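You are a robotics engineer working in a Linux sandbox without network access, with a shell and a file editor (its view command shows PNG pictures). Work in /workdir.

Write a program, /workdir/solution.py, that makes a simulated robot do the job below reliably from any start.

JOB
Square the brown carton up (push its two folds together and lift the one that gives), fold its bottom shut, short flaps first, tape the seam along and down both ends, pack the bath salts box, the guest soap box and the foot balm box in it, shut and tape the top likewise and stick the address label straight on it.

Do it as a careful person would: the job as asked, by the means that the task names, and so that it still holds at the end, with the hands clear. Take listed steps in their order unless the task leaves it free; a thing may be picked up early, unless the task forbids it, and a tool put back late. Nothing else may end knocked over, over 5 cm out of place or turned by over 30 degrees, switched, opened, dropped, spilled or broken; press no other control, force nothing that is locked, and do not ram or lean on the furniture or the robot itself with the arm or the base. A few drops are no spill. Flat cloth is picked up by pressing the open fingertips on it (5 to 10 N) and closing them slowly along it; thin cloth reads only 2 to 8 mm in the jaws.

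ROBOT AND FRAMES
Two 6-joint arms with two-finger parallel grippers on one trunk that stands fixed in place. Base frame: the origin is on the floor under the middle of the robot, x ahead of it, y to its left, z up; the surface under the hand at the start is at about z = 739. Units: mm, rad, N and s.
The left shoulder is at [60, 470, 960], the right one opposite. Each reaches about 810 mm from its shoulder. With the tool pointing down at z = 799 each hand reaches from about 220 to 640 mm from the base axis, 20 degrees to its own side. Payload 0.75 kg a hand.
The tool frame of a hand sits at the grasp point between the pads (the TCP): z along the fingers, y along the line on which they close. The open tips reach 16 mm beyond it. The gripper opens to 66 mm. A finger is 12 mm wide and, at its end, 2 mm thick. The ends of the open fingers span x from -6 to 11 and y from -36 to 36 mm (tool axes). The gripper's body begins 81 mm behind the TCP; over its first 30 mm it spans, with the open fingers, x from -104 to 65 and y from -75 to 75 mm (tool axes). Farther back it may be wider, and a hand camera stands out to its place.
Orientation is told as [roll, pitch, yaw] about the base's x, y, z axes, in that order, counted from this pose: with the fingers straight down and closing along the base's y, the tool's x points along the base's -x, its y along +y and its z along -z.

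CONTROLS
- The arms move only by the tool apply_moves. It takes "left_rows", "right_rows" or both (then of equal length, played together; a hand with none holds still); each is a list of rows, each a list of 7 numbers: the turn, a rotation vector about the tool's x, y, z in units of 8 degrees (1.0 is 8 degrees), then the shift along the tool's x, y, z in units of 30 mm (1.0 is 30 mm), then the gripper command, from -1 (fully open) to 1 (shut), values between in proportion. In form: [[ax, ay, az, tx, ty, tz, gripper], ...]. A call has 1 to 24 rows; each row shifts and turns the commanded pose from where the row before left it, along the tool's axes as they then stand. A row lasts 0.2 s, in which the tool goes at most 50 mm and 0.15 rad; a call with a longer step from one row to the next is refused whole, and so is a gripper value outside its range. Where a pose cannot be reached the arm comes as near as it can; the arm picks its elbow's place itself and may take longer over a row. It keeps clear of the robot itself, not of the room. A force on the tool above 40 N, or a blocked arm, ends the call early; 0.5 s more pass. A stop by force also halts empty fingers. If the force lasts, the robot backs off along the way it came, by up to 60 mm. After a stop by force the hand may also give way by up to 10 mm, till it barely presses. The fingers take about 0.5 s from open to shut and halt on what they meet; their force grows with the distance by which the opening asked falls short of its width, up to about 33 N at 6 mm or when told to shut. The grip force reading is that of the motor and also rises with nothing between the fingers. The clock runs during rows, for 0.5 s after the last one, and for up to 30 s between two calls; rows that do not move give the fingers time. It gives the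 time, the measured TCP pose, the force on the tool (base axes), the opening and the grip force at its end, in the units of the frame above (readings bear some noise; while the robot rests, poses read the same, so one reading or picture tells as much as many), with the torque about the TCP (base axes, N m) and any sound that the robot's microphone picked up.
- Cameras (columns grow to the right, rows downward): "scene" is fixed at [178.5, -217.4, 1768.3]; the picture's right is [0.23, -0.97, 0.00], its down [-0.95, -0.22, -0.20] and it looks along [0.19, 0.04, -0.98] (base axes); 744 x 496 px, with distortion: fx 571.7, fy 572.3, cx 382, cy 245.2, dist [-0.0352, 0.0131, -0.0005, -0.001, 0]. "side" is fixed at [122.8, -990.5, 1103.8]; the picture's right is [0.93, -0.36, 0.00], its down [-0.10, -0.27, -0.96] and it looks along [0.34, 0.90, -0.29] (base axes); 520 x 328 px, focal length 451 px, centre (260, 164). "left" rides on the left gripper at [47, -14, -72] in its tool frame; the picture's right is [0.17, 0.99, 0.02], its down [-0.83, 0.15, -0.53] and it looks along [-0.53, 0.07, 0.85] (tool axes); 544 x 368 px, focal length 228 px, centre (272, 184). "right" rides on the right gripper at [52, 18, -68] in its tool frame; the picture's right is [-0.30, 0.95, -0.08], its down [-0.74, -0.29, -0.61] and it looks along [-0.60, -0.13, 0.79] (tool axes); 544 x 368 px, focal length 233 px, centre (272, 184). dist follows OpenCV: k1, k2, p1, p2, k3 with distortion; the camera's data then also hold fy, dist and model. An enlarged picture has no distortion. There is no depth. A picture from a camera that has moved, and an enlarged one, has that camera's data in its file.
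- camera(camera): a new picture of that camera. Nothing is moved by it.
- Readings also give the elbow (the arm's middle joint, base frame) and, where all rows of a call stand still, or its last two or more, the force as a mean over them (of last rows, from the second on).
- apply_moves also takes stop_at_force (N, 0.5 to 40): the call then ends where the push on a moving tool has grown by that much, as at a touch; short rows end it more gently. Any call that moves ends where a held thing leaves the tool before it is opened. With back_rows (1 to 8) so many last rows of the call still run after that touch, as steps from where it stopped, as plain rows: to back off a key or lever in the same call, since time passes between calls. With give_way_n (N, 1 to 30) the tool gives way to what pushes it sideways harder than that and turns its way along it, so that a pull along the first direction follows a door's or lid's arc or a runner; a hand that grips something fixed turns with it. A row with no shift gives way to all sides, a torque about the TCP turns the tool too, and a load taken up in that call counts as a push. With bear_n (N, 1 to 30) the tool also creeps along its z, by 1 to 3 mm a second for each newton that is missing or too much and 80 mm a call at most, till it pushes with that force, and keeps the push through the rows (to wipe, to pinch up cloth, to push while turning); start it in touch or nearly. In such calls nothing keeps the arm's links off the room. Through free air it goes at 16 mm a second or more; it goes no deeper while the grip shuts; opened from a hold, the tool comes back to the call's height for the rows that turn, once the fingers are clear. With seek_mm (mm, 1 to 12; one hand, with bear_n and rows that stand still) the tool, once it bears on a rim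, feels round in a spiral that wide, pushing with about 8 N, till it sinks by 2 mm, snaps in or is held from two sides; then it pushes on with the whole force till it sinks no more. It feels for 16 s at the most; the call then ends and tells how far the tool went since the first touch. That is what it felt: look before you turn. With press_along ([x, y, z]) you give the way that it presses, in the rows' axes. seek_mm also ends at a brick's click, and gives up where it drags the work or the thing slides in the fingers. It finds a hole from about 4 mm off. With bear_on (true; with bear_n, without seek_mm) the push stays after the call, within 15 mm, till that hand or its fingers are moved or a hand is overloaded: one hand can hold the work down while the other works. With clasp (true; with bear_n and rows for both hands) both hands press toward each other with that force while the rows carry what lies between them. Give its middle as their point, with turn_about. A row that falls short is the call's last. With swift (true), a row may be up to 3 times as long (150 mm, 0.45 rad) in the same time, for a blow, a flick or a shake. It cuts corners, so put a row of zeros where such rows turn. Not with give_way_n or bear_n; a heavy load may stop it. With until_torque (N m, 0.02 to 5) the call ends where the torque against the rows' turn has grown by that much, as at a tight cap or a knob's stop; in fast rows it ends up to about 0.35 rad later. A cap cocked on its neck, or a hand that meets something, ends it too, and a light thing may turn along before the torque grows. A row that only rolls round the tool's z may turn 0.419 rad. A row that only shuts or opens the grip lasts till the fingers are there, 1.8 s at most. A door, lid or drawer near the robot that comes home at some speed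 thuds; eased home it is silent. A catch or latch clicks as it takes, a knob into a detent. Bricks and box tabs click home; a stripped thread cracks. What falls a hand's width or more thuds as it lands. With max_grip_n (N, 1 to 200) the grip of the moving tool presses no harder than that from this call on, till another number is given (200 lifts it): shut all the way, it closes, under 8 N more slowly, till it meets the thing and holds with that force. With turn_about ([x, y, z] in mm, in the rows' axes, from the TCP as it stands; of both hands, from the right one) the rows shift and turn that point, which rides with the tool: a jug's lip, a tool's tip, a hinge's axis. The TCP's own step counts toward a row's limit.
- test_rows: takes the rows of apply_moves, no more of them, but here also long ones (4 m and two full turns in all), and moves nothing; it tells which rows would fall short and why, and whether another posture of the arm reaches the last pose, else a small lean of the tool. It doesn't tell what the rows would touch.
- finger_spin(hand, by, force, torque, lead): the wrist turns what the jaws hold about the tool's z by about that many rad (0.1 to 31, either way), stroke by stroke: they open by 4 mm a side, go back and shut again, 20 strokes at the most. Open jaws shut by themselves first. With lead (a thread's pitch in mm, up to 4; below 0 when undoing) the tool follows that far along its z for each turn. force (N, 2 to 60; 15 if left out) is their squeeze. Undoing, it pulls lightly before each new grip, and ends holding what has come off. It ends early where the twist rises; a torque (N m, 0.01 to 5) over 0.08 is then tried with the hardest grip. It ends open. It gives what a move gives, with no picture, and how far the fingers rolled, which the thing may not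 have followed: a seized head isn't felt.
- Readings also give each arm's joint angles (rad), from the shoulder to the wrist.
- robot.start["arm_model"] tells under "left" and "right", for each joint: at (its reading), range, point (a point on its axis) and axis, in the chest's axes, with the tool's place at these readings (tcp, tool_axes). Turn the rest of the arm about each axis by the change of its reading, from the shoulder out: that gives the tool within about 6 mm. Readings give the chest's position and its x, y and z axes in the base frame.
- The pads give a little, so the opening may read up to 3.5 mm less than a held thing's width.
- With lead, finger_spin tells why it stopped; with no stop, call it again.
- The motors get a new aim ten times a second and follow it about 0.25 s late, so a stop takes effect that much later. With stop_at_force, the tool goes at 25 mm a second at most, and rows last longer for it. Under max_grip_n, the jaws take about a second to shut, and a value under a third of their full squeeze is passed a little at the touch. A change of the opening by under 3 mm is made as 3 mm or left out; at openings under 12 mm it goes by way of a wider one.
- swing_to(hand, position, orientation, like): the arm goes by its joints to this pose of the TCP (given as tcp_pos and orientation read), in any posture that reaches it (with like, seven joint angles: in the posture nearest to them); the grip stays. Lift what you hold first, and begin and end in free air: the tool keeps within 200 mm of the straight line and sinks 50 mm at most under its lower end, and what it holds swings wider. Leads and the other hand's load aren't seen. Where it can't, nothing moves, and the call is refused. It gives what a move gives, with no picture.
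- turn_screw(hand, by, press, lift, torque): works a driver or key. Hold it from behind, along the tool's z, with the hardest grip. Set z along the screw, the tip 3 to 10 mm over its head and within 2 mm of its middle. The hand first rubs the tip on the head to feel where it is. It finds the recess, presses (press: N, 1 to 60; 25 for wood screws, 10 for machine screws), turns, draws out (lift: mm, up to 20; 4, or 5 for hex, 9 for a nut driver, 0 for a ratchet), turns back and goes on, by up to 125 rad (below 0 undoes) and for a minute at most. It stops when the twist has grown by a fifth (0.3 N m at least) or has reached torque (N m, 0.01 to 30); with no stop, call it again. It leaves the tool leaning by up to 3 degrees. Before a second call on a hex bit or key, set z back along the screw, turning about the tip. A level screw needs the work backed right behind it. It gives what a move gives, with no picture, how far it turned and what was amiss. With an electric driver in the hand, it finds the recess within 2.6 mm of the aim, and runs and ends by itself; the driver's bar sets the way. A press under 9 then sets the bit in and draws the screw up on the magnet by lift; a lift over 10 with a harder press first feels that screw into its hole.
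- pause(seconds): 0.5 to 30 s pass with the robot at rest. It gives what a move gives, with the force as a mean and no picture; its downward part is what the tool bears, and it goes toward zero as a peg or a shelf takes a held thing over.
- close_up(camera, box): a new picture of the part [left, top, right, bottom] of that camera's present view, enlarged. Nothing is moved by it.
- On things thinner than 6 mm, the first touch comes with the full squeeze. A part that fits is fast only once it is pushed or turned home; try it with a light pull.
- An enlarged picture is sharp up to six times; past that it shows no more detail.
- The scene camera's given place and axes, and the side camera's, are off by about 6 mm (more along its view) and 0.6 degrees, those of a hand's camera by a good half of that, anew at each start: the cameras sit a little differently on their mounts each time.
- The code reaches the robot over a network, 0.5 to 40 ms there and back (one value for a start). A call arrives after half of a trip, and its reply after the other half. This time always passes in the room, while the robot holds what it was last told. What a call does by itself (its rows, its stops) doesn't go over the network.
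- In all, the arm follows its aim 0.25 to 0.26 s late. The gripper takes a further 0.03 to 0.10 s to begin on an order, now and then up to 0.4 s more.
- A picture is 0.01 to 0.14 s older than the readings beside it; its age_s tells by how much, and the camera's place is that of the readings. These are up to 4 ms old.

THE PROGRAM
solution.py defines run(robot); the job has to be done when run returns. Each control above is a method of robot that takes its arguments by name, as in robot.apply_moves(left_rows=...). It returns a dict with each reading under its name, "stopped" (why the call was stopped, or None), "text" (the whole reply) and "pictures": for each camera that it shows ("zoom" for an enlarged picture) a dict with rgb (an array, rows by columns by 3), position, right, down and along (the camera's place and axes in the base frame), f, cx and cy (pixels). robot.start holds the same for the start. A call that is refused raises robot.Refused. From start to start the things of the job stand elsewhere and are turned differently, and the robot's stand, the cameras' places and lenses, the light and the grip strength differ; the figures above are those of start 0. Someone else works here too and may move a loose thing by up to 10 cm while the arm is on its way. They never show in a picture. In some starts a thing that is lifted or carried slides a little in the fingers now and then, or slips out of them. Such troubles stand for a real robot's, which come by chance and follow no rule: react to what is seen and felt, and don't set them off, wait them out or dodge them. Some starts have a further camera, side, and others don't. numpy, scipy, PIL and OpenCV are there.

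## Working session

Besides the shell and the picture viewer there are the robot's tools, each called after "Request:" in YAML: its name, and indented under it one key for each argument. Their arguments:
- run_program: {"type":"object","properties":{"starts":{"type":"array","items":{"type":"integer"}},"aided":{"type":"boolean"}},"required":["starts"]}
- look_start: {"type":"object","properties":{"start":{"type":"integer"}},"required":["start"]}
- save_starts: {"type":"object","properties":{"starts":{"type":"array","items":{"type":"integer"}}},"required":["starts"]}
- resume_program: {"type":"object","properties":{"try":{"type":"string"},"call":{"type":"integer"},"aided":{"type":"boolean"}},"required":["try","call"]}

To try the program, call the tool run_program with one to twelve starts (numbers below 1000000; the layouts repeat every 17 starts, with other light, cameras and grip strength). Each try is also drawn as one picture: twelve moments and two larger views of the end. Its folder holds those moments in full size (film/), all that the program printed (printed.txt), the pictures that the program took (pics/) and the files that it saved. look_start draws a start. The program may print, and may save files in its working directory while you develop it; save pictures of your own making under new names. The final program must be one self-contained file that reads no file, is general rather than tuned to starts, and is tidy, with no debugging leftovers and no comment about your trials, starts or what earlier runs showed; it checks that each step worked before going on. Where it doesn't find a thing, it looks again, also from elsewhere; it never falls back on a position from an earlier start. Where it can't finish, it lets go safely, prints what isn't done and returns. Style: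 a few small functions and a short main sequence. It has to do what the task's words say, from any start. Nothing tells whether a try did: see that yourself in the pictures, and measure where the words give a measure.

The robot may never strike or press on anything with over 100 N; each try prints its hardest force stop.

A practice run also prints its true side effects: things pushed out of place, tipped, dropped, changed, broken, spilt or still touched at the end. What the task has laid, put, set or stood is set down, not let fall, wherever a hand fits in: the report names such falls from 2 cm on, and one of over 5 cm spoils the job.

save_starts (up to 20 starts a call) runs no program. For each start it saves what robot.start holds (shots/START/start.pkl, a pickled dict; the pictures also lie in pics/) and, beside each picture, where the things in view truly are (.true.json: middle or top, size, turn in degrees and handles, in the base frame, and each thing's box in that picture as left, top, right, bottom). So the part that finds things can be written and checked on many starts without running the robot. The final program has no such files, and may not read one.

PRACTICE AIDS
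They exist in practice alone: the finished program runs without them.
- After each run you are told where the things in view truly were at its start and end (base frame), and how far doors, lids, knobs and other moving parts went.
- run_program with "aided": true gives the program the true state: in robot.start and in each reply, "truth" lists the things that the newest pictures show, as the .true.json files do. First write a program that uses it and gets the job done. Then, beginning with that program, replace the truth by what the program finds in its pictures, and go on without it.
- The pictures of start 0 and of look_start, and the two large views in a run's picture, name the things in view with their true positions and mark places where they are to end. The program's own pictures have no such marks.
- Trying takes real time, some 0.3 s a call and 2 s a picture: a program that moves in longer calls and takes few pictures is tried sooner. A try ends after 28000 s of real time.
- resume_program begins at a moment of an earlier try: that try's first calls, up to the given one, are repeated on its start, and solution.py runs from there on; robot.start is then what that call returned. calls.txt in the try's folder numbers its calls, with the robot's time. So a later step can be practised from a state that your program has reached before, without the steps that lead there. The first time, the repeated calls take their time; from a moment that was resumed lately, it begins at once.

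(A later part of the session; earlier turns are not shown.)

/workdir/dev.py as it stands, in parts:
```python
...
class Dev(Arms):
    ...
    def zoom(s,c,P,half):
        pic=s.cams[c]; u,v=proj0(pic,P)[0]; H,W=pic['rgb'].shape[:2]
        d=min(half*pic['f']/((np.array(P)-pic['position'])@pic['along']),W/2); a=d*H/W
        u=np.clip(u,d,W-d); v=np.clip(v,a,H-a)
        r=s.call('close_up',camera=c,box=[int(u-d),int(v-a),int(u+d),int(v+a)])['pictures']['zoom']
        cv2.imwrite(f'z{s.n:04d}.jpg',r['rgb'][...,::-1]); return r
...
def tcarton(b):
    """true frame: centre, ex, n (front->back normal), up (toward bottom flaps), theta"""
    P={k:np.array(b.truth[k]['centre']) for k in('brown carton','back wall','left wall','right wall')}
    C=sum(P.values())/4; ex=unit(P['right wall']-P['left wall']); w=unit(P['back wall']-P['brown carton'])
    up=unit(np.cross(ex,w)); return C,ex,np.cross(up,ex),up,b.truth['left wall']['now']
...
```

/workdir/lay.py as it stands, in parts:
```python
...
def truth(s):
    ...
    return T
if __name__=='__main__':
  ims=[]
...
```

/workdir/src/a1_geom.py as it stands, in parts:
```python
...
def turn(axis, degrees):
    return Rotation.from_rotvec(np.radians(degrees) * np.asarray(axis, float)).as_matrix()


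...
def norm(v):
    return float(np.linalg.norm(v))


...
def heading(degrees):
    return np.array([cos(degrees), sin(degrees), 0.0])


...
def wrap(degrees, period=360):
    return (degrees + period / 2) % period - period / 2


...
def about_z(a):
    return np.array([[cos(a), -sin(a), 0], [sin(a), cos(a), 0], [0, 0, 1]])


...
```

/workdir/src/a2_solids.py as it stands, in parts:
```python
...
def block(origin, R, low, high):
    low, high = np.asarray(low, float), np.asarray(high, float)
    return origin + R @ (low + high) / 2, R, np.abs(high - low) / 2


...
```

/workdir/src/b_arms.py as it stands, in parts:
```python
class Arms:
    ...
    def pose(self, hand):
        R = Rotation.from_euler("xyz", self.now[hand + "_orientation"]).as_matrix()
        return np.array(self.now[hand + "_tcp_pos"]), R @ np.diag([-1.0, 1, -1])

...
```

Request:
run_program:
  starts: [8,1,13]
  aided: true

```text
start 8: the program ran to its end; ended at 161 s after 98 calls; force stops 0; side effects: none; picture: runs/056_start8/film.png
truly, at the start (base frame, mm): brown carton middle [495.0, -66.0, 741.0], turned -76.0 degrees; bath salts box middle [458.0, 141.0, 758.0], turned -160.0 degrees; brown carton inside top [451.0, -77.0, 818.0], turned -76.0 degrees; guest soap box middle [328.0, 153.0, 754.0], turned -63.0 degrees; foot balm box middle [361.0, 325.0, 756.0], turned 5.0 degrees; address label middle [503.0, 329.0, 814.0], turned -91.0 degrees; brown carton front bottom flap middle [408.0, -88.0, 741.0], turned to 0.0 degrees (shut 90.0, open 0.0); brown carton left bottom flap middle [404.0, -53.0, 747.0], turned to 0.0 degrees (shut 90.0, open 0.0); brown carton back bottom flap middle [445.0, -233.0, 750.0], turned to 0.0 degrees (shut 90.0, open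 0.0); brown carton left wall middle [486.0, -32.0, 747.0], turned to 2.0 degrees (shut 90.0, open 0.0); label feeder middle [529.0, 328.0, 777.0], turned -91.0 degrees; brown carton back wall middle [531.0, -212.0, 750.0], turned to 178.0 degrees (shut 90.0, open 0.0); brown carton right bottom flap middle [457.0, -266.0, 744.0], turned to -0.0 degrees (shut 90.0, open 0.0); brown carton right wall middle [540.0, -246.0, 744.0], turned to 2.0 degrees (shut 90.0, open 0.0); brown carton left top flap middle [569.0, -11.0, 747.0], turned to 0.0 degrees (shut 90.0, open 0.0); brown carton front top flap middle [581.0, -45.0, 741.0], turned to 0.0 degrees (shut 90.0, open 0.0)
truly, at the end (base frame, mm): brown carton middle [495.0, -66.0, 741.0], turned -76.0 degrees; bath salts box middle [458.0, 141.0, 758.0], turned -160.0 degrees; brown carton inside top [451.0, -77.0, 818.0], turned -76.0 degrees; guest soap box middle [328.0, 153.0, 754.0], turned -63.0 degrees; foot balm box middle [361.0, 325.0, 756.0], turned 5.0 degrees; address label middle [503.0, 329.0, 814.0], turned -91.0 degrees; label feeder middle [529.0, 328.0, 777.0], turned -91.0 degrees
truly, parts that move: brown carton front bottom flap turns from 90 (shut) to 0 (open) degrees: 0 at the start, 0 to 0 on the way, 0 at the end; brown carton left bottom flap turns from 90 (shut) to 0 (open) degrees: 0 at the start, 0 to 0 on the way, 0 at the end; brown carton back bottom flap turns from 90 (shut) to 0 (open) degrees: 0 at the start, 0 to 0 on the way, 0 at the end; brown carton left wall turns from 90 (shut) to 0 (open) degrees: 2 at the start, 2 to 2 on the way, 2 at the end; brown carton back wall turns from 90 (shut) to 0 (open) degrees: 178 at the start, 178 to 178 on the way, 178 at the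 end; brown carton right bottom flap turns from 90 (shut) to 0 (open) degrees: -0 at the start, -0 to -0 on the way, -0 at the end; brown carton right wall turns from 90 (shut) to 0 (open) degrees: 2 at the start, 2 to 2 on the way, 2 at the end; brown carton left top flap turns from 90 (shut) to 0 (open) degrees: 0 at the start, 0 to 0 on the way, 0 at the end

start 1: the program ran to its end; ended at 154 s after 95 calls; force stops 0; side effects: none; picture: runs/056_start1/film.png
truly, at the start (base frame, mm): brown carton middle [407.0, -114.0, 734.0], turned -80.0 degrees; bath salts box middle [464.0, 259.0, 751.0], turned -79.0 degrees; brown carton inside top [363.0, -122.0, 811.0], turned -80.0 degrees; guest soap box middle [323.0, 57.0, 746.0], turned 39.0 degrees; foot balm box middle [342.0, 286.0, 749.0], turned -147.0 degrees; address label middle [554.0, 130.0, 807.0], turned -88.0 degrees; brown carton left bottom flap middle [318.0, -94.0, 740.0], turned to 0.0 degrees (shut 90.0, open 0.0); brown carton front bottom flap middle [320.0, -129.0, 734.0], turned to 0.0 degrees (shut 90.0, open 0.0); brown carton left wall middle [401.0, -79.0, 740.0], turned to 2.0 degrees (shut 90.0, open 0.0); brown carton back bottom flap middle [345.0, -277.0, 743.0], turned to 0.0 degrees (shut 90.0, open 0.0); brown carton back wall middle [433.0, -262.0, 743.0], turned to 178.0 degrees (shut 90.0, open 0.0); brown carton left top flap middle [485.0, -65.0, 740.0], turned to 0.0 degrees (shut 90.0, open 0.0); brown carton right bottom flap middle [355.0, -311.0, 737.0], turned to -0.0 degrees (shut 90.0, open 0.0); brown carton front top flap middle [495.0, -99.0, 734.0], turned to 0.0 degrees (shut 90.0, open 0.0); brown carton right wall middle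 [439.0, -297.0, 737.0], turned to 2.0 degrees (shut 90.0, open 0.0); brown carton back top flap middle [520.0, -247.0, 743.0], turned to 0.0 degrees (shut 90.0, open 0.0)
truly, at the end (base frame, mm): brown carton middle [407.0, -114.0, 734.0], turned -80.0 degrees; bath salts box middle [464.0, 259.0, 751.0], turned -79.0 degrees; brown carton inside top [363.0, -122.0, 811.0], turned -80.0 degrees; guest soap box middle [323.0, 57.0, 746.0], turned 39.0 degrees; foot balm box middle [342.0, 286.0, 749.0], turned -147.0 degrees; address label middle [554.0, 130.0, 807.0], turned -88.0 degrees; brown carton right bottom flap middle [355.0, -311.0, 737.0], turned to -0.0 degrees (shut 90.0, open 0.0); red tape gun middle [477.0, -505.0, 761.0], turned 19.0 degrees; brown carton back bottom flap middle [345.0, -277.0, 743.0], turned to 0.0 degrees (shut 90.0, open 0.0); brown carton right wall middle [439.0, -297.0, 737.0], turned to 2.0 degrees (shut 90.0, open 0.0); brown carton back wall middle [433.0, -262.0, 743.0], turned to 178.0 degrees (shut 90.0, open 0.0); brown carton right top flap middle [523.0, -282.0, 737.0], turned to -0.0 degrees (shut 90.0, open 0.0); brown carton back top flap middle [520.0, -247.0, 743.0], turned to 0.0 degrees (shut 90.0, open 0.0)
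truly, parts that move: brown carton left bottom flap turns from 90 (shut) to 0 (open) degrees: 0 at the start, 0 to 0 on the way, 0 at the end; brown carton front bottom flap turns from 90 (shut) to 0 (open) degrees: 0 at the start, 0 to 0 on the way, 0 at the end; brown carton left wall turns from 90 (shut) to 0 (open) degrees: 2 at the start, 2 to 2 on the way, 2 at the end; brown carton back bottom flap turns from 90 (shut) to 0 (open) degrees: 0 at the start, 0 to 0 on the way, 0 at the end; brown carton back wall turns from 90 (shut) to 0 (open) degrees: 178 at the start, 178 to 178 on the way, 178 at the end; brown carton left top flap turns from 90 (shut) to 0 (open) degrees: 0 at the start, 0 to 0 on the way, 0 at the end; brown carton right bottom flap turns from 90 (shut) to 0 (open) degrees: -0 at the start, -0 to -0 on the way, -0 at the end; brown carton front top flap turns from 90 (shut) to 0 (open) degrees: 0 at the start, 0 to 0 on the way, 0 at the end

start 13: the program ran to its end; ended at 146 s after 95 calls; force stops 0; side effects: none; picture: runs/056_start13/film.png
truly, at the start (base frame, mm): brown carton middle [388.0, -121.0, 735.0], turned -95.0 degrees; bath salts box middle [596.0, 294.0, 753.0], turned -7.0 degrees; brown carton inside top [344.0, -117.0, 812.0], turned -95.0 degrees; guest soap box middle [368.0, 133.0, 748.0], turned 150.0 degrees; foot balm box middle [485.0, 114.0, 751.0], turned 17.0 degrees; address label middle [632.0, 103.0, 808.0], turned -123.0 degrees; brown carton left bottom flap middle [307.0, -78.0, 742.0], turned to 0.0 degrees (shut 90.0, open 0.0); brown carton front bottom flap middle [300.0, -113.0, 735.0], turned to 0.0 degrees (shut 90.0, open 0.0); brown carton left wall middle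 [391.0, -86.0, 742.0], turned to 2.0 degrees (shut 90.0, open 0.0); brown carton back bottom flap middle [285.0, -262.0, 744.0], turned to 0.0 degrees (shut 90.0, open 0.0); brown carton back wall middle [374.0, -270.0, 744.0], turned to 178.0 degrees (shut 90.0, open 0.0); brown carton left top flap middle [476.0, -94.0, 742.0], turned to 0.0 degrees (shut 90.0, open 0.0); brown carton front top flap middle [476.0, -130.0, 735.0], turned to 0.0 degrees (shut 90.0, open 0.0); brown carton back top flap middle [462.0, -279.0, 744.0], turned to 0.0 degrees (shut 90.0, open 0.0); label feeder middle [654.0, 89.0, 771.0], turned -123.0 degrees
truly, at the end (base frame, mm): brown carton middle [388.0, -121.0, 735.0], turned -95.0 degrees; bath salts box middle [596.0, 294.0, 753.0], turned -7.0 degrees; brown carton inside top [344.0, -117.0, 812.0], turned -95.0 degrees; guest soap box middle [368.0, 133.0, 748.0], turned 150.0 degrees; foot balm box middle [485.0, 114.0, 751.0], turned 17.0 degrees; address label middle [632.0, 103.0, 808.0], turned -123.0 degrees; red tape gun middle [508.0, -493.0, 762.0], turned -38.0 degrees
truly, parts that move: brown carton left bottom flap turns from 90 (shut) to 0 (open) degrees: 0 at the start, 0 to 0 on the way, 0 at the end; brown carton front bottom flap turns from 90 (shut) to 0 (open) degrees: 0 at the start, 0 to 0 on the way, 0 at the end; brown carton left wall turns from 90 (shut) to 0 (open) degrees: 2 at the start, 2 to 2 on the way, 2 at the end; brown carton back bottom flap turns from 90 (shut) to 0 (open) degrees: 0 at the start, 0 to 0 on the way, 0 at the end; brown carton back wall turns from 90 (shut) to 0 (open) degrees: 178 at the start, 178 to 178 on the way, 178 at the end; brown carton left top flap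 turns from 90 (shut) to 0 (open) degrees: 0 at the start, 0 to 0 on the way, 0 at the end; brown carton front top flap turns from 90 (shut) to 0 (open) degrees: 0 at the start, 0 to 0 on the way, 0 at the end; brown carton back top flap turns from 90 (shut) to 0 (open) degrees: 0 at the start, 0 to 0 on the way, 0 at the end
```

```bash
cd /workdir; for d in $(ls -d runs/* | tail -3); do echo $d; cut -c1-200 $d/log.txt | tail -5; done
```

```text
runs/056_start1
  File "/workdir/src/b_arms.py", line 110, in reach
    raise Failed("an arm was stopped on its way")
dev.Failed: an arm was stopped on its way

[95] END t 153.6 real 133.8
runs/056_start13
[95] END t 146.1 real 129.2
runs/056_start8
[98] END t 161.1 real 137.2
```

```bash
cd /workdir; grep -h STOP runs/056_start1/log.txt | cut -c1-400; ls runs | tail -5; python3 -c "
import pickle,cv2,numpy as np
t,rec=pickle.load(open('runs/056_start8/rec.pkl','rb'))
ims=[cv2.resize(r[1]['rgb'],(272,184)) for r in rec[:30]]
cv2.imwrite('w/a.png',np.vstack([np.hstack(ims[i*6:i*6+6]) for i in range(5)])[...,::-1])"
```

```text
[95] STOP ["right hand out of reach, approached as far as the arm can: row 18 (row 18: the arm can't take that pose from this posture; short by 19.0 mm and 0.087 rad)"]
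053_start8
054_start8
056_start1
056_start13
056_start8
```

View /workdir/w/a.png

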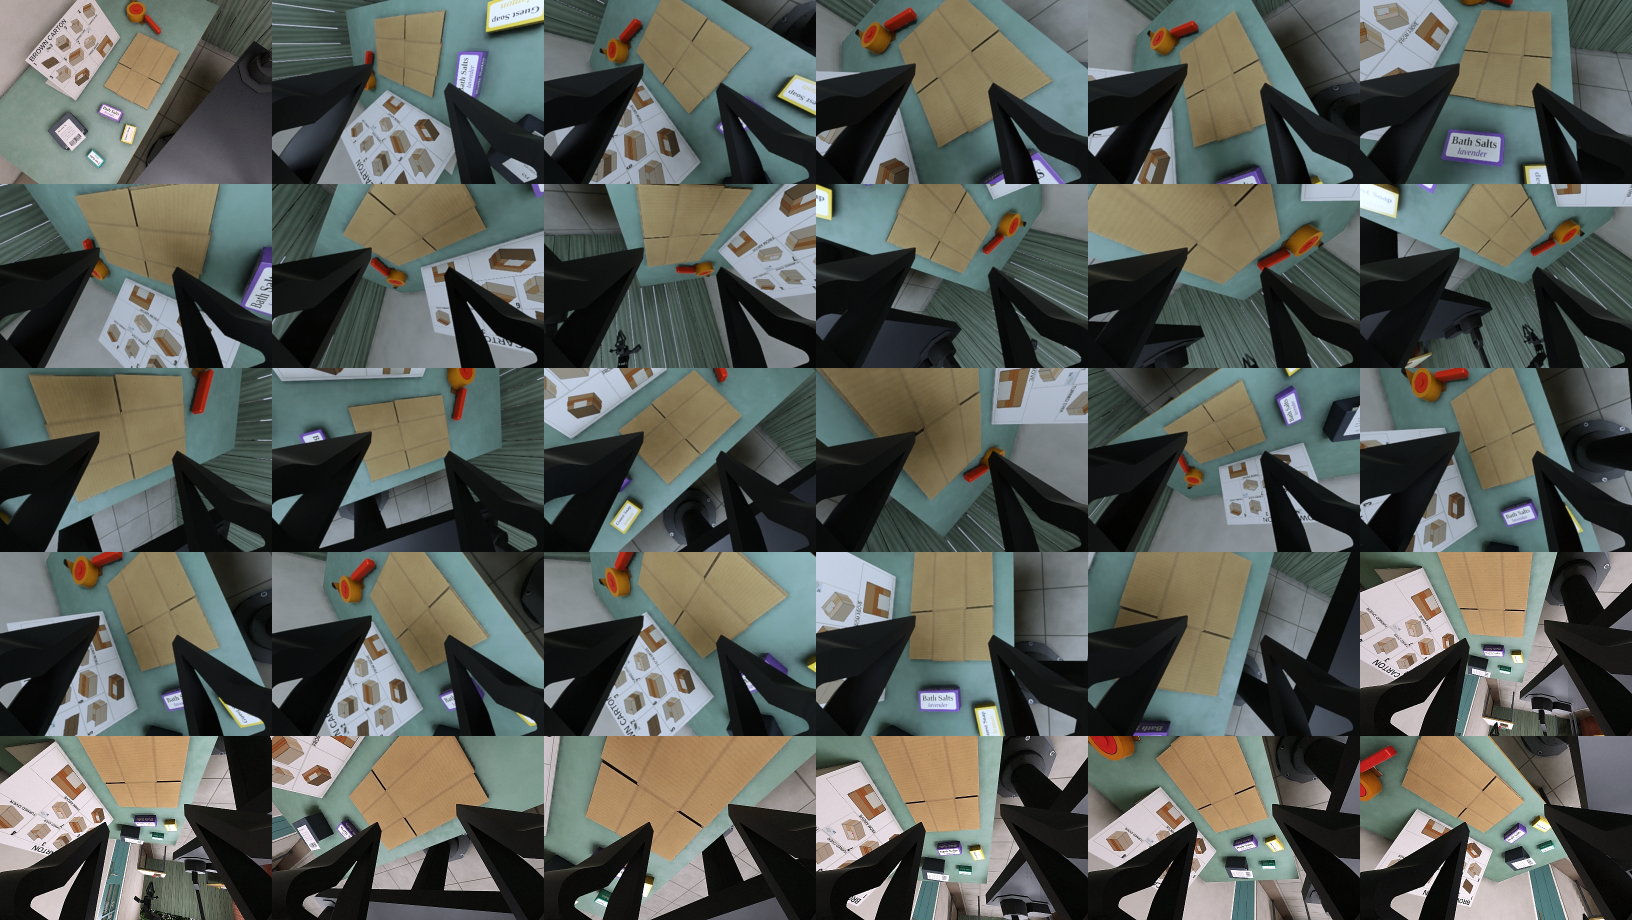

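```bash
cd /workdir && cat > w/geo.py <<'E'
import sys; sys.path.insert(0,'/workdir')
from dev import *
import json
rows={}
for f in sorted(glob.glob('runs/0[345]*/pics/*.true.json')):
    t=json.load(open(f)); t=t if isinstance(t,list) else t['things']
    class b: truth={x['name'].replace('brown carton ',''):x for x in t}
    T=b.truth
    if not all(k in T for k in('brown carton','back wall','left wall','right wall')): continue
    C,ex,n,up,th=tcarton(b)
    if abs(th-90)>6: continue
    w=cos(th)*ex+sin(th)*n; m=np.cross(w,up)
    for k,x in T.items():
        if 'wall' in k or 'flap' in k or k=='brown carton':
            F=np.array([m,w,up]) if k[0] in'lr' else np.array([ex,n,up]); o=C+{'l':-110*ex,'r':110*ex,'f':-75*w}.get(k[0],75*w if k[1]=='a' else -75*w)
            rows.setdefault(k,[]).append(np.r_[F@(x['centre']-o),x.get('now',0)]); rows[k+'#']=x.get('size')
for k in sorted(rows):
    if k[-1]=='#': continue
    a=np.array(rows[k]); print(k,rows[k+'#'],len(a),*[a[s].mean(0) for lo,hi in((-3,3),(40,60),(84,96),(120,160)) for s in[(a[:,3]>lo)&(a[:,3]<hi)] if s.any()])
E
python3 w/geo.py; ls runs/054_start8/pics | head -4; python3 -c "
import json,glob,cv2
f=sorted(glob.glob('/workdir/runs/054_start8/pics/*zoom.png'))[0]; print(cv2.imread(f).shape, open(f[:-4]+'.json').read()[:600])"
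```

```text
263_zoom.json
263_zoom.png
270_zoom.json
270_zoom.png
(328, 520, 3) {"position": [86.7, -707.5, 1239.7], "right": [0.863, -0.5052, 0.0], "down": [-0.2388, -0.4079, -0.8812], "along": [0.4452, 0.7605, -0.4727], "f": 1223.5, "cx": 439.7, "cy": 122.6, "age_s": 0.092}
```

```bash
cd /workdir && python3 - <<'E'
s=open('w/geo.py').read()
a=s.index("for f in sorted"); e=s.index("    if not all")
s=s[:a]+"""def states():
    seen=set()
    for f in sorted(glob.glob('runs/0[345]*/hist.pkl')):
        for k,v in pickle.load(open(f,'rb')).items():
            d=pickle.loads(v); T={n:x for n,x in d['truth'].items() if x['n']==k}; key=str(T)
            if T and key not in seen: seen.add(key); yield T
for T in states():
    class b: truth=T
"""+s[e:]
open('w/geo.py','w').write(s)
E
python3 w/geo.py
```

```text
back bottom flap None 367 [-0.2  2.7 88.8 -1.1] [  0.1 -28.2  72.8  53.6] [ -0.1 -36.5  50.7  90.4]
back top flap None 336 [ -0.1   1.4 -88.9   0.4]
back wall None 367 [-0.1  1.7  0.1 89.7]
brown carton [220.0, 101.0, 4.0] 367 [ 0.1 -1.9  0.1  0. ]
front bottom flap None 367 [ 0.3 -2.5 88.8 -0.8] [ 0.3 29.5 72.5 55.7] [ 0.1 36.2 50.7 90.4]
front top flap None 125 [  0.2  -1.2 -89.    1. ]
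left bottom flap None 367 [-2.2 -0.5 85.  -0.4] [36.1  0.  44.6 93.3] [ 15.7   0.   12.5 152.9]
left top flap None 296 [ -1.9  -0.  -84.8  -0. ]
left wall None 367 [-1.8  0.1 -0.1 90.3]
right bottom flap None 367 [ 1.6 -0.1 85.   0.8] [-29.5  -0.1  68.4  54.8] [-36.6  -0.2  46.   91.7] [-26.9  -0.   22.4 129.7]
right top flap None 145 [  1.6  -0.2 -85.    0.3]
right wall None 367 [ 1.9  0.  -0.1 90.3]
```

```bash
cd /workdir
cat > src/c1_sight.py <<'E'


# ---------------------------------------------------------------- pictures

class View:
    """A picture with its pinhole camera, its colours balanced on the green of the table."""

    def __init__(self, picture, gain=None):
        rgb, self.f = picture["rgb"], picture["f"]
        self.centre = np.array([picture["cx"], picture["cy"]]) - 0.5
        axes = np.column_stack([picture[k] for k in ("right", "down", "along")])
        self.pose = np.array(picture["position"], float), Rotation.from_matrix(axes).as_matrix()
        if "dist" in picture:
            K = np.array([[self.f, 0, self.centre[0]], [0, self.f, self.centre[1]], [0, 0, 1]])
            rgb = cv2.undistort(rgb, K * [1, picture["fy"] / self.f, 1], np.array(picture["dist"]), None, K)
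        rgb = cv2.GaussianBlur(rgb.astype(np.float32), (0, 0), 0.8) / 255
        self.gain = balance(rgb) if gain is None else gain
        self.rgb = (rgb * self.gain).astype(np.float32)
        self.hue, self.vivid, self.bright = cv2.split(cv2.cvtColor(self.rgb, cv2.COLOR_RGB2HSV))

    def pixels(self, points, pose=None):
        eye, axes = pose or self.pose
        d = (points - eye) @ axes
        return self.centre + self.f * d[..., :2] / np.maximum(d[..., 2:], 1)

    def points(self, pixels, height):
        """Where the rays through pixels meet a level plane."""
        d = (np.asarray(pixels) - self.centre) / self.f @ self.pose[1].T[:2] + self.pose[1][:, 2]
        return self.pose[0] + d * (height - self.pose[0][2]) / d[..., 2:]

    def mask(self, colour):
        hue, spread, least, most, bright = colour
        return ((np.abs(wrap(self.hue - hue)) <= spread) & (self.vivid >= least) & (self.vivid <= most)
                & (self.bright > bright))


def balance(rgb):
    hue, vivid, bright = cv2.split(cv2.cvtColor(rgb, cv2.COLOR_RGB2HSV))
    green = (np.abs(hue - 130) < 55) & (vivid > 0.08) & (bright > 0.2)
    smooth = cv2.morphologyEx(bright, cv2.MORPH_GRADIENT, np.ones((9, 9))) < 0.12 * bright
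    return np.array([0.36, 0.5, 0.41]) / np.median(rgb[largest(green & smooth)], axis=0)


def largest(mask):
    labels, count = ndimage.label(mask)
    return labels == 1 + np.argmax(np.bincount(labels.ravel(), minlength=2)[1:])


def sample(image, pixels):
    uv = np.asarray(pixels, np.float32)
    values = cv2.remap(np.asarray(image, np.float32), uv.reshape(len(uv), -1, 2), None, cv2.INTER_LINEAR)
    return values.reshape(uv.shape[:-1] + image.shape[2:])


def depths(blocks, eye, points):
    """How far beyond each point its ray from the eye first meets a block."""
    if not blocks:
        return np.full(len(points), np.inf)
    c, R, h = (np.array(v) for v in zip(*blocks))
    start, way = np.einsum("bi,bij->bj", eye - c, R), np.einsum("pi,bij->pbj", points - eye, R) + 1e-9
    near, far = ((s * np.sign(way) * h - start) / way for s in (-1, 1))
    t = np.where((near.max(-1) < far.min(-1)) & (near.max(-1) > 0), near.max(-1), np.inf).min(-1)
    return (t - 1) * np.linalg.norm(points - eye, axis=1)


def rims(blocks, eye, step):
    """Points along the blocks' outlines: the block's number, then place, tangent and outward way in its axes."""
    rows = []
    for b, (c, R, h) in enumerate(blocks):
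        e = R.T @ (eye - c)
        for i, j, k in (0, 1, 2), (1, 2, 0), (2, 0, 1):
            n = int(2 * h[i] / step)
            for sj, sk in (1, 1), (1, -1), (-1, 1), (-1, -1):
                if (sj * e[j] > h[j]) != (sk * e[k] > h[k]):
                    along, out = np.eye(3)[i], sj * np.eye(3)[j] + sk * np.eye(3)[k]
                    rows += [np.r_[b, h * (out + along * ((2 * m + 1) / n - 1)), along, out] for m in range(n)]
    return np.array(rows)


def placed(blocks, number, local):
    c, R = (np.array(v)[number] for v in list(zip(*blocks))[:2])
    return c + np.einsum("pij,pj->pi", R, local)


def edges(view, pose, blocks, inside, reach, hiding=(), inner=False, step=6):
    """Seek a thing's edges across its expected outline, up to reach mm off it."""
    rim, eye = rims(blocks, pose[0], step), pose[0]
    number, local = rim[:, 0].astype(int), rim[:, 1:4]
    points = placed(blocks, number, local)
    out = np.cross(placed(blocks, number, local + rim[:, 4:7]) - points, points - eye)
    out *= (np.sign((out * (placed(blocks, number, local + rim[:, 7:]) - points)).sum(1)) / np.linalg.norm(out, axis=1))[:, None]
    behind = np.minimum(*(depths(blocks, eye, points + d * out) for d in (2, 7)))
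    at = view.pixels(points, pose)
    keep = ((behind > (12 if inner else 1e6)) & (depths(list(hiding), eye, points) > 0)
            & (at > 3).all(1) & (at < np.array(view.hue.shape[::-1]) - 4).all(1) & ((points - eye) @ pose[1][:, 2] > 30))
    if keep.sum() < 3:
        return None
    at, across, free = at[keep], view.pixels((points + out)[keep], pose) - at[keep], np.isinf(behind[keep])
    scale = np.linalg.norm(across, axis=1)
    across /= scale[:, None]
    half = int(reach * np.median(scale)) + 7
    line = at[:, None] + np.arange(-half, half + 1)[:, None] * across[:, None]
    tone = sum(np.log(sample(view.rgb, line + d * across[:, None, ::-1] * [1, -1]) + 0.05) for d in (-1.5, 0, 1.5)) / 3
    own, lit = sample(inside, line), sample(view.bright, line) > 0.02
    change = np.linalg.norm(np.exp(tone[:, 2:]) - np.exp(tone[:, :-2]), axis=2)
    before, here, after = change[:, 2:-4], change[:, 3:-3], change[:, 4:-2]
    good = ((here > before) & (here >= after) & (here > 0.015) & (own[:, :-8] + own[:, 1:-7] > 0.9) & lit[:, 8:]
            & ((own[:, 8:] + own[:, 7:-1] < 1.1) | ~free[:, None]))
    offset = np.arange(4 - half, half - 3) + 0.5 * (before - after) / np.minimum(before - 2 * here + after, -1e-9)
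    best = np.argsort(-here * good, axis=1)[:, :3]
    found = np.take_along_axis(np.where(good, offset, 1e3), best, axis=1) + (at * across).sum(1)[:, None]
    return number[keep], local[keep], across / scale[:, None], found / scale[:, None]


def misses(view, pose, blocks, match):
    """How many mm each point of an outline lies off the nearest edge that was seen for it."""
    number, local, across, found = match
    off = (view.pixels(placed(blocks, number, local), pose) * across).sum(1)[:, None] - found
    return np.take_along_axis(off, np.abs(off).argmin(1)[:, None], axis=1)[:, 0]


def softened(miss, scale):
    """A miss that counts ever less, the less likely it is to be the right edge."""
    return miss / np.hypot(miss, scale)
E
cat > src/c2_carton.py <<'E'


# ---------------------------------------------------------------- the carton

LONG, WIDE, CARD, FLAP = 220, 150, 3.6, 76.5
HALF_HEIGHT = 50.6, 46.7
BROWN = 33, 20, 0.2, 0.75, 0.12


def carton_blocks(middle, axes, corner=90, flaps=(0,) * 8):
    """Walls and flaps. The axes run along the front wall, to the back and toward the first four flaps;
    the walls' order is front, right, back, left."""
    blocks, side = [], about_z(corner) @ X
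    for i, (along, at) in enumerate(((X, -side * WIDE), (side, X * LONG), (-X, side * WIDE), (-side, -X * LONG))):
        R = axes @ np.column_stack([along, np.cross(Z, along), Z])
        c = middle + axes @ at / 2 - R[:, 1] * CARD / 2
        half, height = (LONG, WIDE)[i % 2] / 2, HALF_HEIGHT[i % 2]
        blocks.append((c, R, np.array([half, CARD / 2, height])))
        for end, angle in (1, flaps[i]), (-1, flaps[i + 4]):
            F = R @ np.array([[1, 0, 0], [0, cos(angle), end * sin(angle)], [0, -end * sin(angle), cos(angle)]])
            blocks.append((c + end * (height * R[:, 2] + FLAP / 2 * F[:, 2]), F,
                           np.array([half - SLOT[i % 2], CARD / 2, FLAP / 2])))
    return blocks
SLOT=[1,4.5]
E
cat > w/cal1.py <<'E'
import sys; sys.path.insert(0,'/workdir')
from dev import *
def flat(t):
    ex=heading(t['yaw']); A=np.column_stack([ex,Z,np.cross(ex,Z)]); return carton_blocks(np.array(t['centre'])+1.8*Z+75*(cos(2)*ex+sin(2)*Z),A,2)
def draw(v,pose,bl,m,im=None):
    im=(v.rgb.clip(0,1)*255).astype(np.uint8)[...,::-1].copy() if im is None else im
    if m is not None:
      for p,e in zip(v.pixels(placed(bl,*m[:2]),pose),misses(v,pose,bl,m)): cv2.circle(im,tuple(int(x) for x in p.round()),1,(255,0,0) if abs(e)<1.5 else (0,0,255),-1)
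    return im
if __name__=='__main__':
  for d in sys.argv[1:]:
    t,rec=pickle.load(open(d+'/rec.pkl','rb')); bl=flat(t); out=[]; ims=[]; gain={}
    for c,pic,now,aim in rec:
        v=View(pic,gain.get(c)); gain[c]=v.gain; ins=v.mask(BROWN); x=np.zeros(6)
        P=lambda x:(v.pose[0]+x[:3],turn(x[3:],1)@v.pose[1])
        for reach in 50,25,10,4:
            m=edges(v,P(x),bl,ins,reach)
            r=optimize.least_squares(lambda x:np.r_[softened(misses(v,P(x),bl,m),reach/2),x/[20,20,20,5,5,5]*.1],x); x=r.x
        e=misses(v,P(x),bl,m); ok=np.abs(e)<1.5; cov=np.linalg.inv(r.jac.T@r.jac)*(.4/2)**2
        out.append((c,v.pose,P(x),cov,now,aim,m,v.f,v.centre)); ims.append(draw(v,P(x),bl,m))
        if len(out)<10: print(c,x,len(e),ok.mean().round(2),e[ok].std().round(2),np.sqrt(np.diag(cov))[:3])
    pickle.dump(out,open(d+'/fit.pkl','wb'))
  cv2.imwrite('w/a.png',np.vstack([np.hstack(ims[i:i+3]) for i in(5,24)]))
E
time python3 w/cal1.py runs/056_start13 runs/056_start8
```

```text
scene [ 27.2 -54.1  -0.2   2.6   1.4  -1.1] 260 0.73 0.65 [2.1 3.2 0.8]
left [-84.7  39.6 -52.9  -5.8  25.3  27.3] 230 0.03 0.24 [28.6 17.7 10.5]
left [ 0.  0. -0.  0.  0.  0.] 80 0.0 nan [40. 40. 40.]
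left [ 78.8  54.1 -71.6 -27.   16.1   4.8] 127 0.17 0.41 [12.3 20.5 19.7]
left [ 11.4 -45.2 -32.4  16.   -2.1  11.1] 139 0.19 0.24 [10.9 17.4 15.5]
left [-18.8  -2.6  -7.7   3.6 -19.2 -19.7] 262 0.02 0.41 [34.9 33.5 19.1]
left [42.  29.6 20.7  1.6  6.6  1.6] 218 0.28 0.51 [7.5 8.9 7.1]
left [-50.4 -38.3  39.8   5.3  -4.6   3.7] 230 0.22 0.2 [3.1 1.9 1.8]
left [ -6.2 -96.2  58.8  15.1   0.2   4.5] 251 0.1 0.82 [8.  2.9 2.1]
scene [-58.3  11.1 -39.2  -3.    3.    8.7] 248 0.02 0.42 [37.2 39.3 38.7]
left [-2.5 -2.3  1.   0.9 -0.3  0.4] 252 0.52 0.38 [0.6 0.4 0.4]
left [-12.1  -1.7  11.1   1.2  -0.8   0.8] 230 0.55 0.32 [0.7 0.7 0.6]
left [-5.3 -0.3  0.3  0.7 -0.4  0.3] 238 0.5 0.43 [0.7 0.6 0.6]
left [-6.4 -0.9  0.9  0.7 -0.3  0.4] 243 0.59 0.39 [0.5 0.5 0.4]
left [-6.4  1.5 -2.   0.6  0.3 -0.3] 257 0.41 0.37 [0.7 0.4 0.5]
left [-4.4  0.3  4.2 -0.5 -0.6 -0.2] 217 0.58 0.28 [0.6 0.6 0.4]
left [-0.8  1.2  4.6 -0.7 -0.4 -0.3] 190 0.71 0.37 [0.6 0.6 0.5]
left [ 1.1  2.7  3.6 -0.9 -0.2 -0.9] 195 0.6 0.31 [0.6 0.4 0.5]
numpy/_core/_methods.py:222: RuntimeWarning: Degrees of freedom <= 0 for slice
  ret = _var(a, axis=axis, dtype=dtype, out=out, ddof=ddof,
numpy/_core/_methods.py:180: RuntimeWarning: invalid value encountered in divide
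  arrmean = um.true_divide(arrmean, div, out=arrmean,
numpy/_core/_methods.py:214: RuntimeWarning: invalid value encountered in scalar divide
  ret = ret.dtype.type(ret / rcount)

real	0m10.283s
user	0m10.021s
sys	0m0.248s
```

View /workdir/w/a.png

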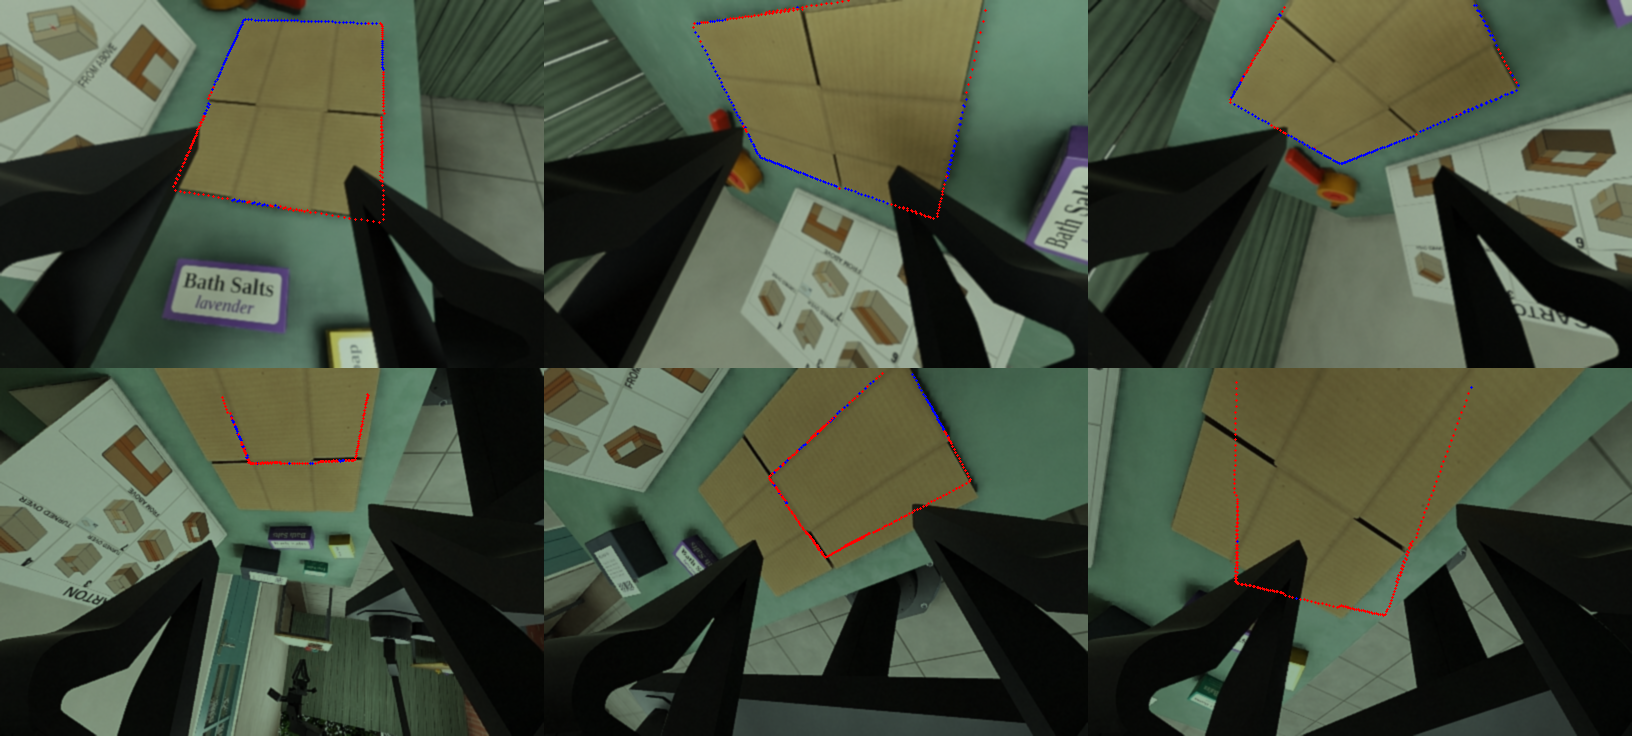

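```bash
cd /workdir && cat > w/col.py <<'E'
import sys; sys.path.insert(0,'/workdir')
from dev import *
import lay
im=np.full((760,1520,3),255,np.uint8); S=150
for s in range(34):
    st=pickle.load(open(f'shots/{s}/start.pkl','rb')); v=View(st['pictures']['scene']); T=lay.truth(s); z=T['brown carton']['foot_top_z'][0]
    uv=np.stack(np.meshgrid(np.arange(744),np.arange(496)),-1); P=v.points(uv,z+20)
    near=np.zeros(P.shape[:2],bool)
    for k,t in T.items():
        if 'centre' in t: near|=np.linalg.norm(P[...,:2]-t['centre'][:2],axis=-1)<(130 if 'gun' in k else 50 if 'carton' in k else 75)
    L=np.log(v.rgb+.01); sm=cv2.morphologyEx(L,cv2.MORPH_GRADIENT,np.ones((3,3))).max(-1)<.22
    rgb=v.rgb[near&sm]; L=L[near&sm]; a,b=L[:,0]-L[:,1],L[:,2]-L[:,1]
    for ox,(x,y) in((300,(a,b)),(1060,(a,L.max(1)*1.5+1.2))):
        u=(ox+S*x).astype(int).clip(0,1519); w=(380-S*y).astype(int).clip(0,759); im[w,u]=(rgb[:,::-1]*[1.1,1,1.15]*255).clip(0,235)
for ox in 300,1060:
    for g in np.arange(-1.5,3,.5):
        cv2.line(im,(int(ox+S*g),0),(int(ox+S*g),760),(0,0,0) if g==0 else(200,200,200))
for g in np.arange(-2,2.5,.5): cv2.line(im,(0,int(380-S*g)),(1520,int(380-S*g)),(0,0,0) if g==0 else(200,200,200))
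cv2.imwrite('w/a.png',im)
E
python3 w/col.py
```

```text
(no output)
```

View /workdir/w/a.png

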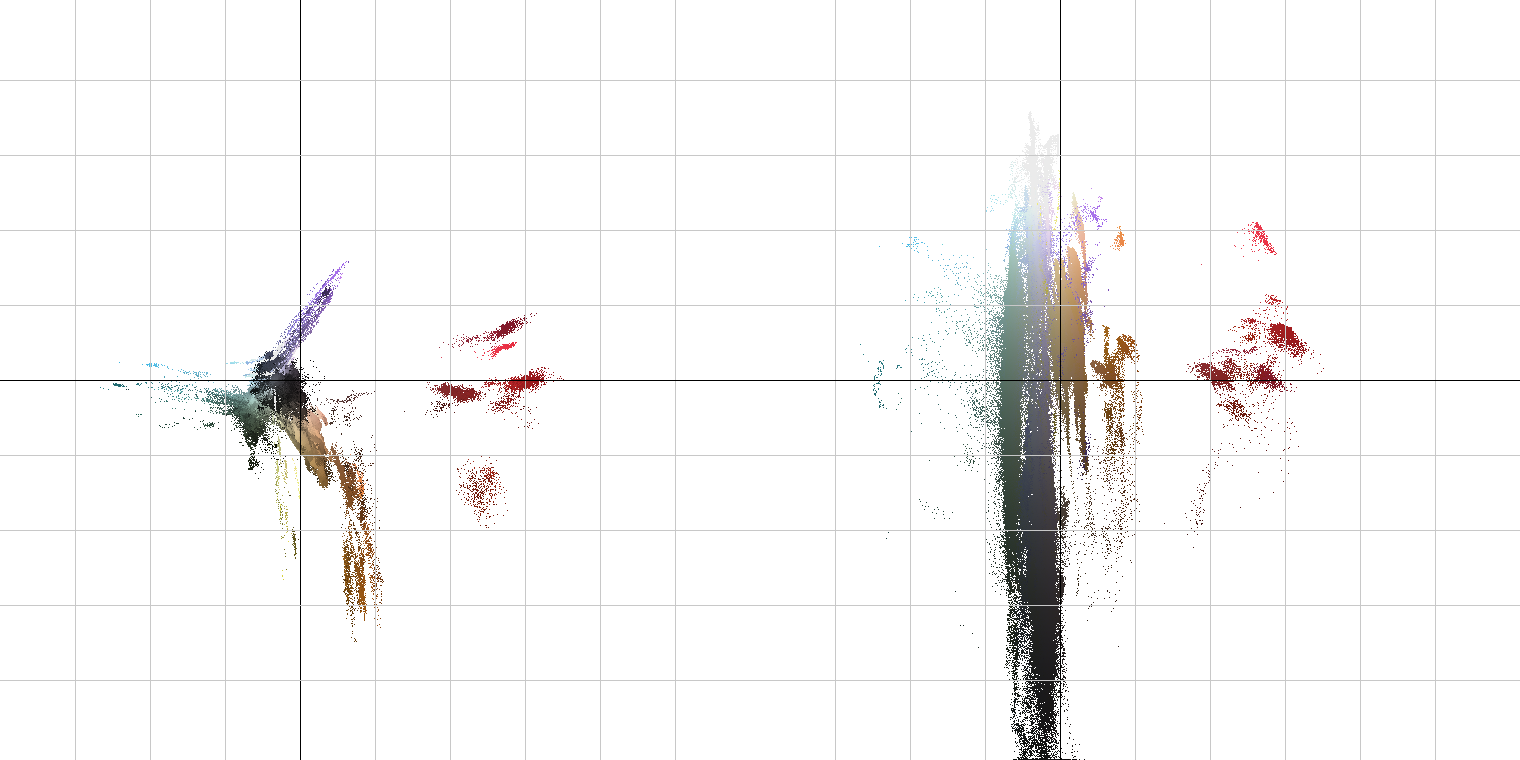

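```bash
cd /workdir && python3 - <<'E'
s=open('src/c1_sight.py').read()
a=s.index("def balance"); e=s.index("def largest")
s=s[:a].rstrip()+'''

    def balance(self, rgb):
        """The gains that give the table, the greenest large area before the robot, its usual colour."""
        ground = self.points(np.indices(rgb.shape[1::-1]).T, TABLE)
        rgb = rgb[(np.abs(ground[..., :2] - [480, -70]) < [160, 500]).all(-1)]
        rgb = rgb[rgb[:, 1] > 0.45 * np.percentile(rgb[:, 1], 85)]
        redness = rgb[:, 0] / rgb[:, 1]
        return np.array([0.41, 0.5, 0.46]) / np.median(rgb[np.abs(redness - np.percentile(redness, 12)) < 0.07], axis=0)


'''+s[e:]
s=s.replace("self.gain = balance(rgb)","self.gain = self.balance(rgb)").replace("class View:","TABLE = 738\n\n\nclass View:")
open('src/c1_sight.py','w').write(s)
E
time python3 w/cal1.py runs/056_start13 runs/056_start8 2>&1 | cut -c1-150
```

```text
scene [ 37.1  42.9 -25.   -2.1   2.3   0.7] 256 0.73 0.64 [3.1 2.6 1.6]
left [-5.4  5.7 -2.2  0.9 -0.3  0.3] 248 0.77 0.52 [0.5 0.2 0.4]
left [ 34.7   7.4 -40.   -2.7   1.4  -2.4] 239 0.66 0.49 [0.4 0.1 0.3]
left [-12.3   0.2   4.3   1.6  -0.6   0.8] 172 0.78 0.44 [1.5 0.8 1. ]
left [ 6.4  7.3 -7.6 -0.5  0.7 -0.8] 169 0.74 0.44 [4.5 2.4 3.5]
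left [-5.9  1.5  2.1  1.7 -0.3  0.2] 263 0.86 0.5 [0.6 0.2 0.2]
left [-5.5  1.   2.2  0.4 -1.1  1. ] 207 0.68 0.38 [0.6 0.5 0.4]
left [ 73.2  45.9 -86.4 -10.1   3.9  -3.7] 243 0.59 0.53 [0.5 0.2 0.4]
left [ 72.4  54.6 -82.5 -10.9   4.1  -4.2] 257 0.53 0.6 [0.7 0.3 0.3]
scene [ 7.3 -9.4  7.9  0.1  0.4 -0.4] 261 0.87 0.6 [1.5 0.9 1. ]
left [-2.6  3.5 -2.5  0.5 -0.5  0.2] 252 0.9 0.37 [0.3 0.2 0.2]
left [-3.5  2.   0.   0.1 -0.7  0.3] 228 0.86 0.39 [0.5 0.2 0.3]
left [-4.4  0.9 -0.8  0.5 -0.4  0.2] 241 0.82 0.51 [0.4 0.2 0.2]
left [-5.1  0.5 -0.1  0.5 -0.2  0.2] 244 0.78 0.33 [0.3 0.2 0.3]
left [-6.1  1.6 -1.4  0.6  0.4 -0.3] 258 0.8 0.53 [0.4 0.1 0.2]
left [-3.3  1.2  3.6 -0.5 -0.6 -0.4] 211 0.81 0.41 [0.2 0.3 0.4]
left [-0.7  1.2  4.5 -0.7 -0.4 -0.3] 190 0.89 0.33 [0.3 0.4 0.4]
left [-0.4  1.3  4.8 -0.8 -0.1 -0.6] 196 0.94 0.32 [0.2 0.2 0.4]
real	0m8.793s
user	0m8.719s
sys	0m0.190s
```

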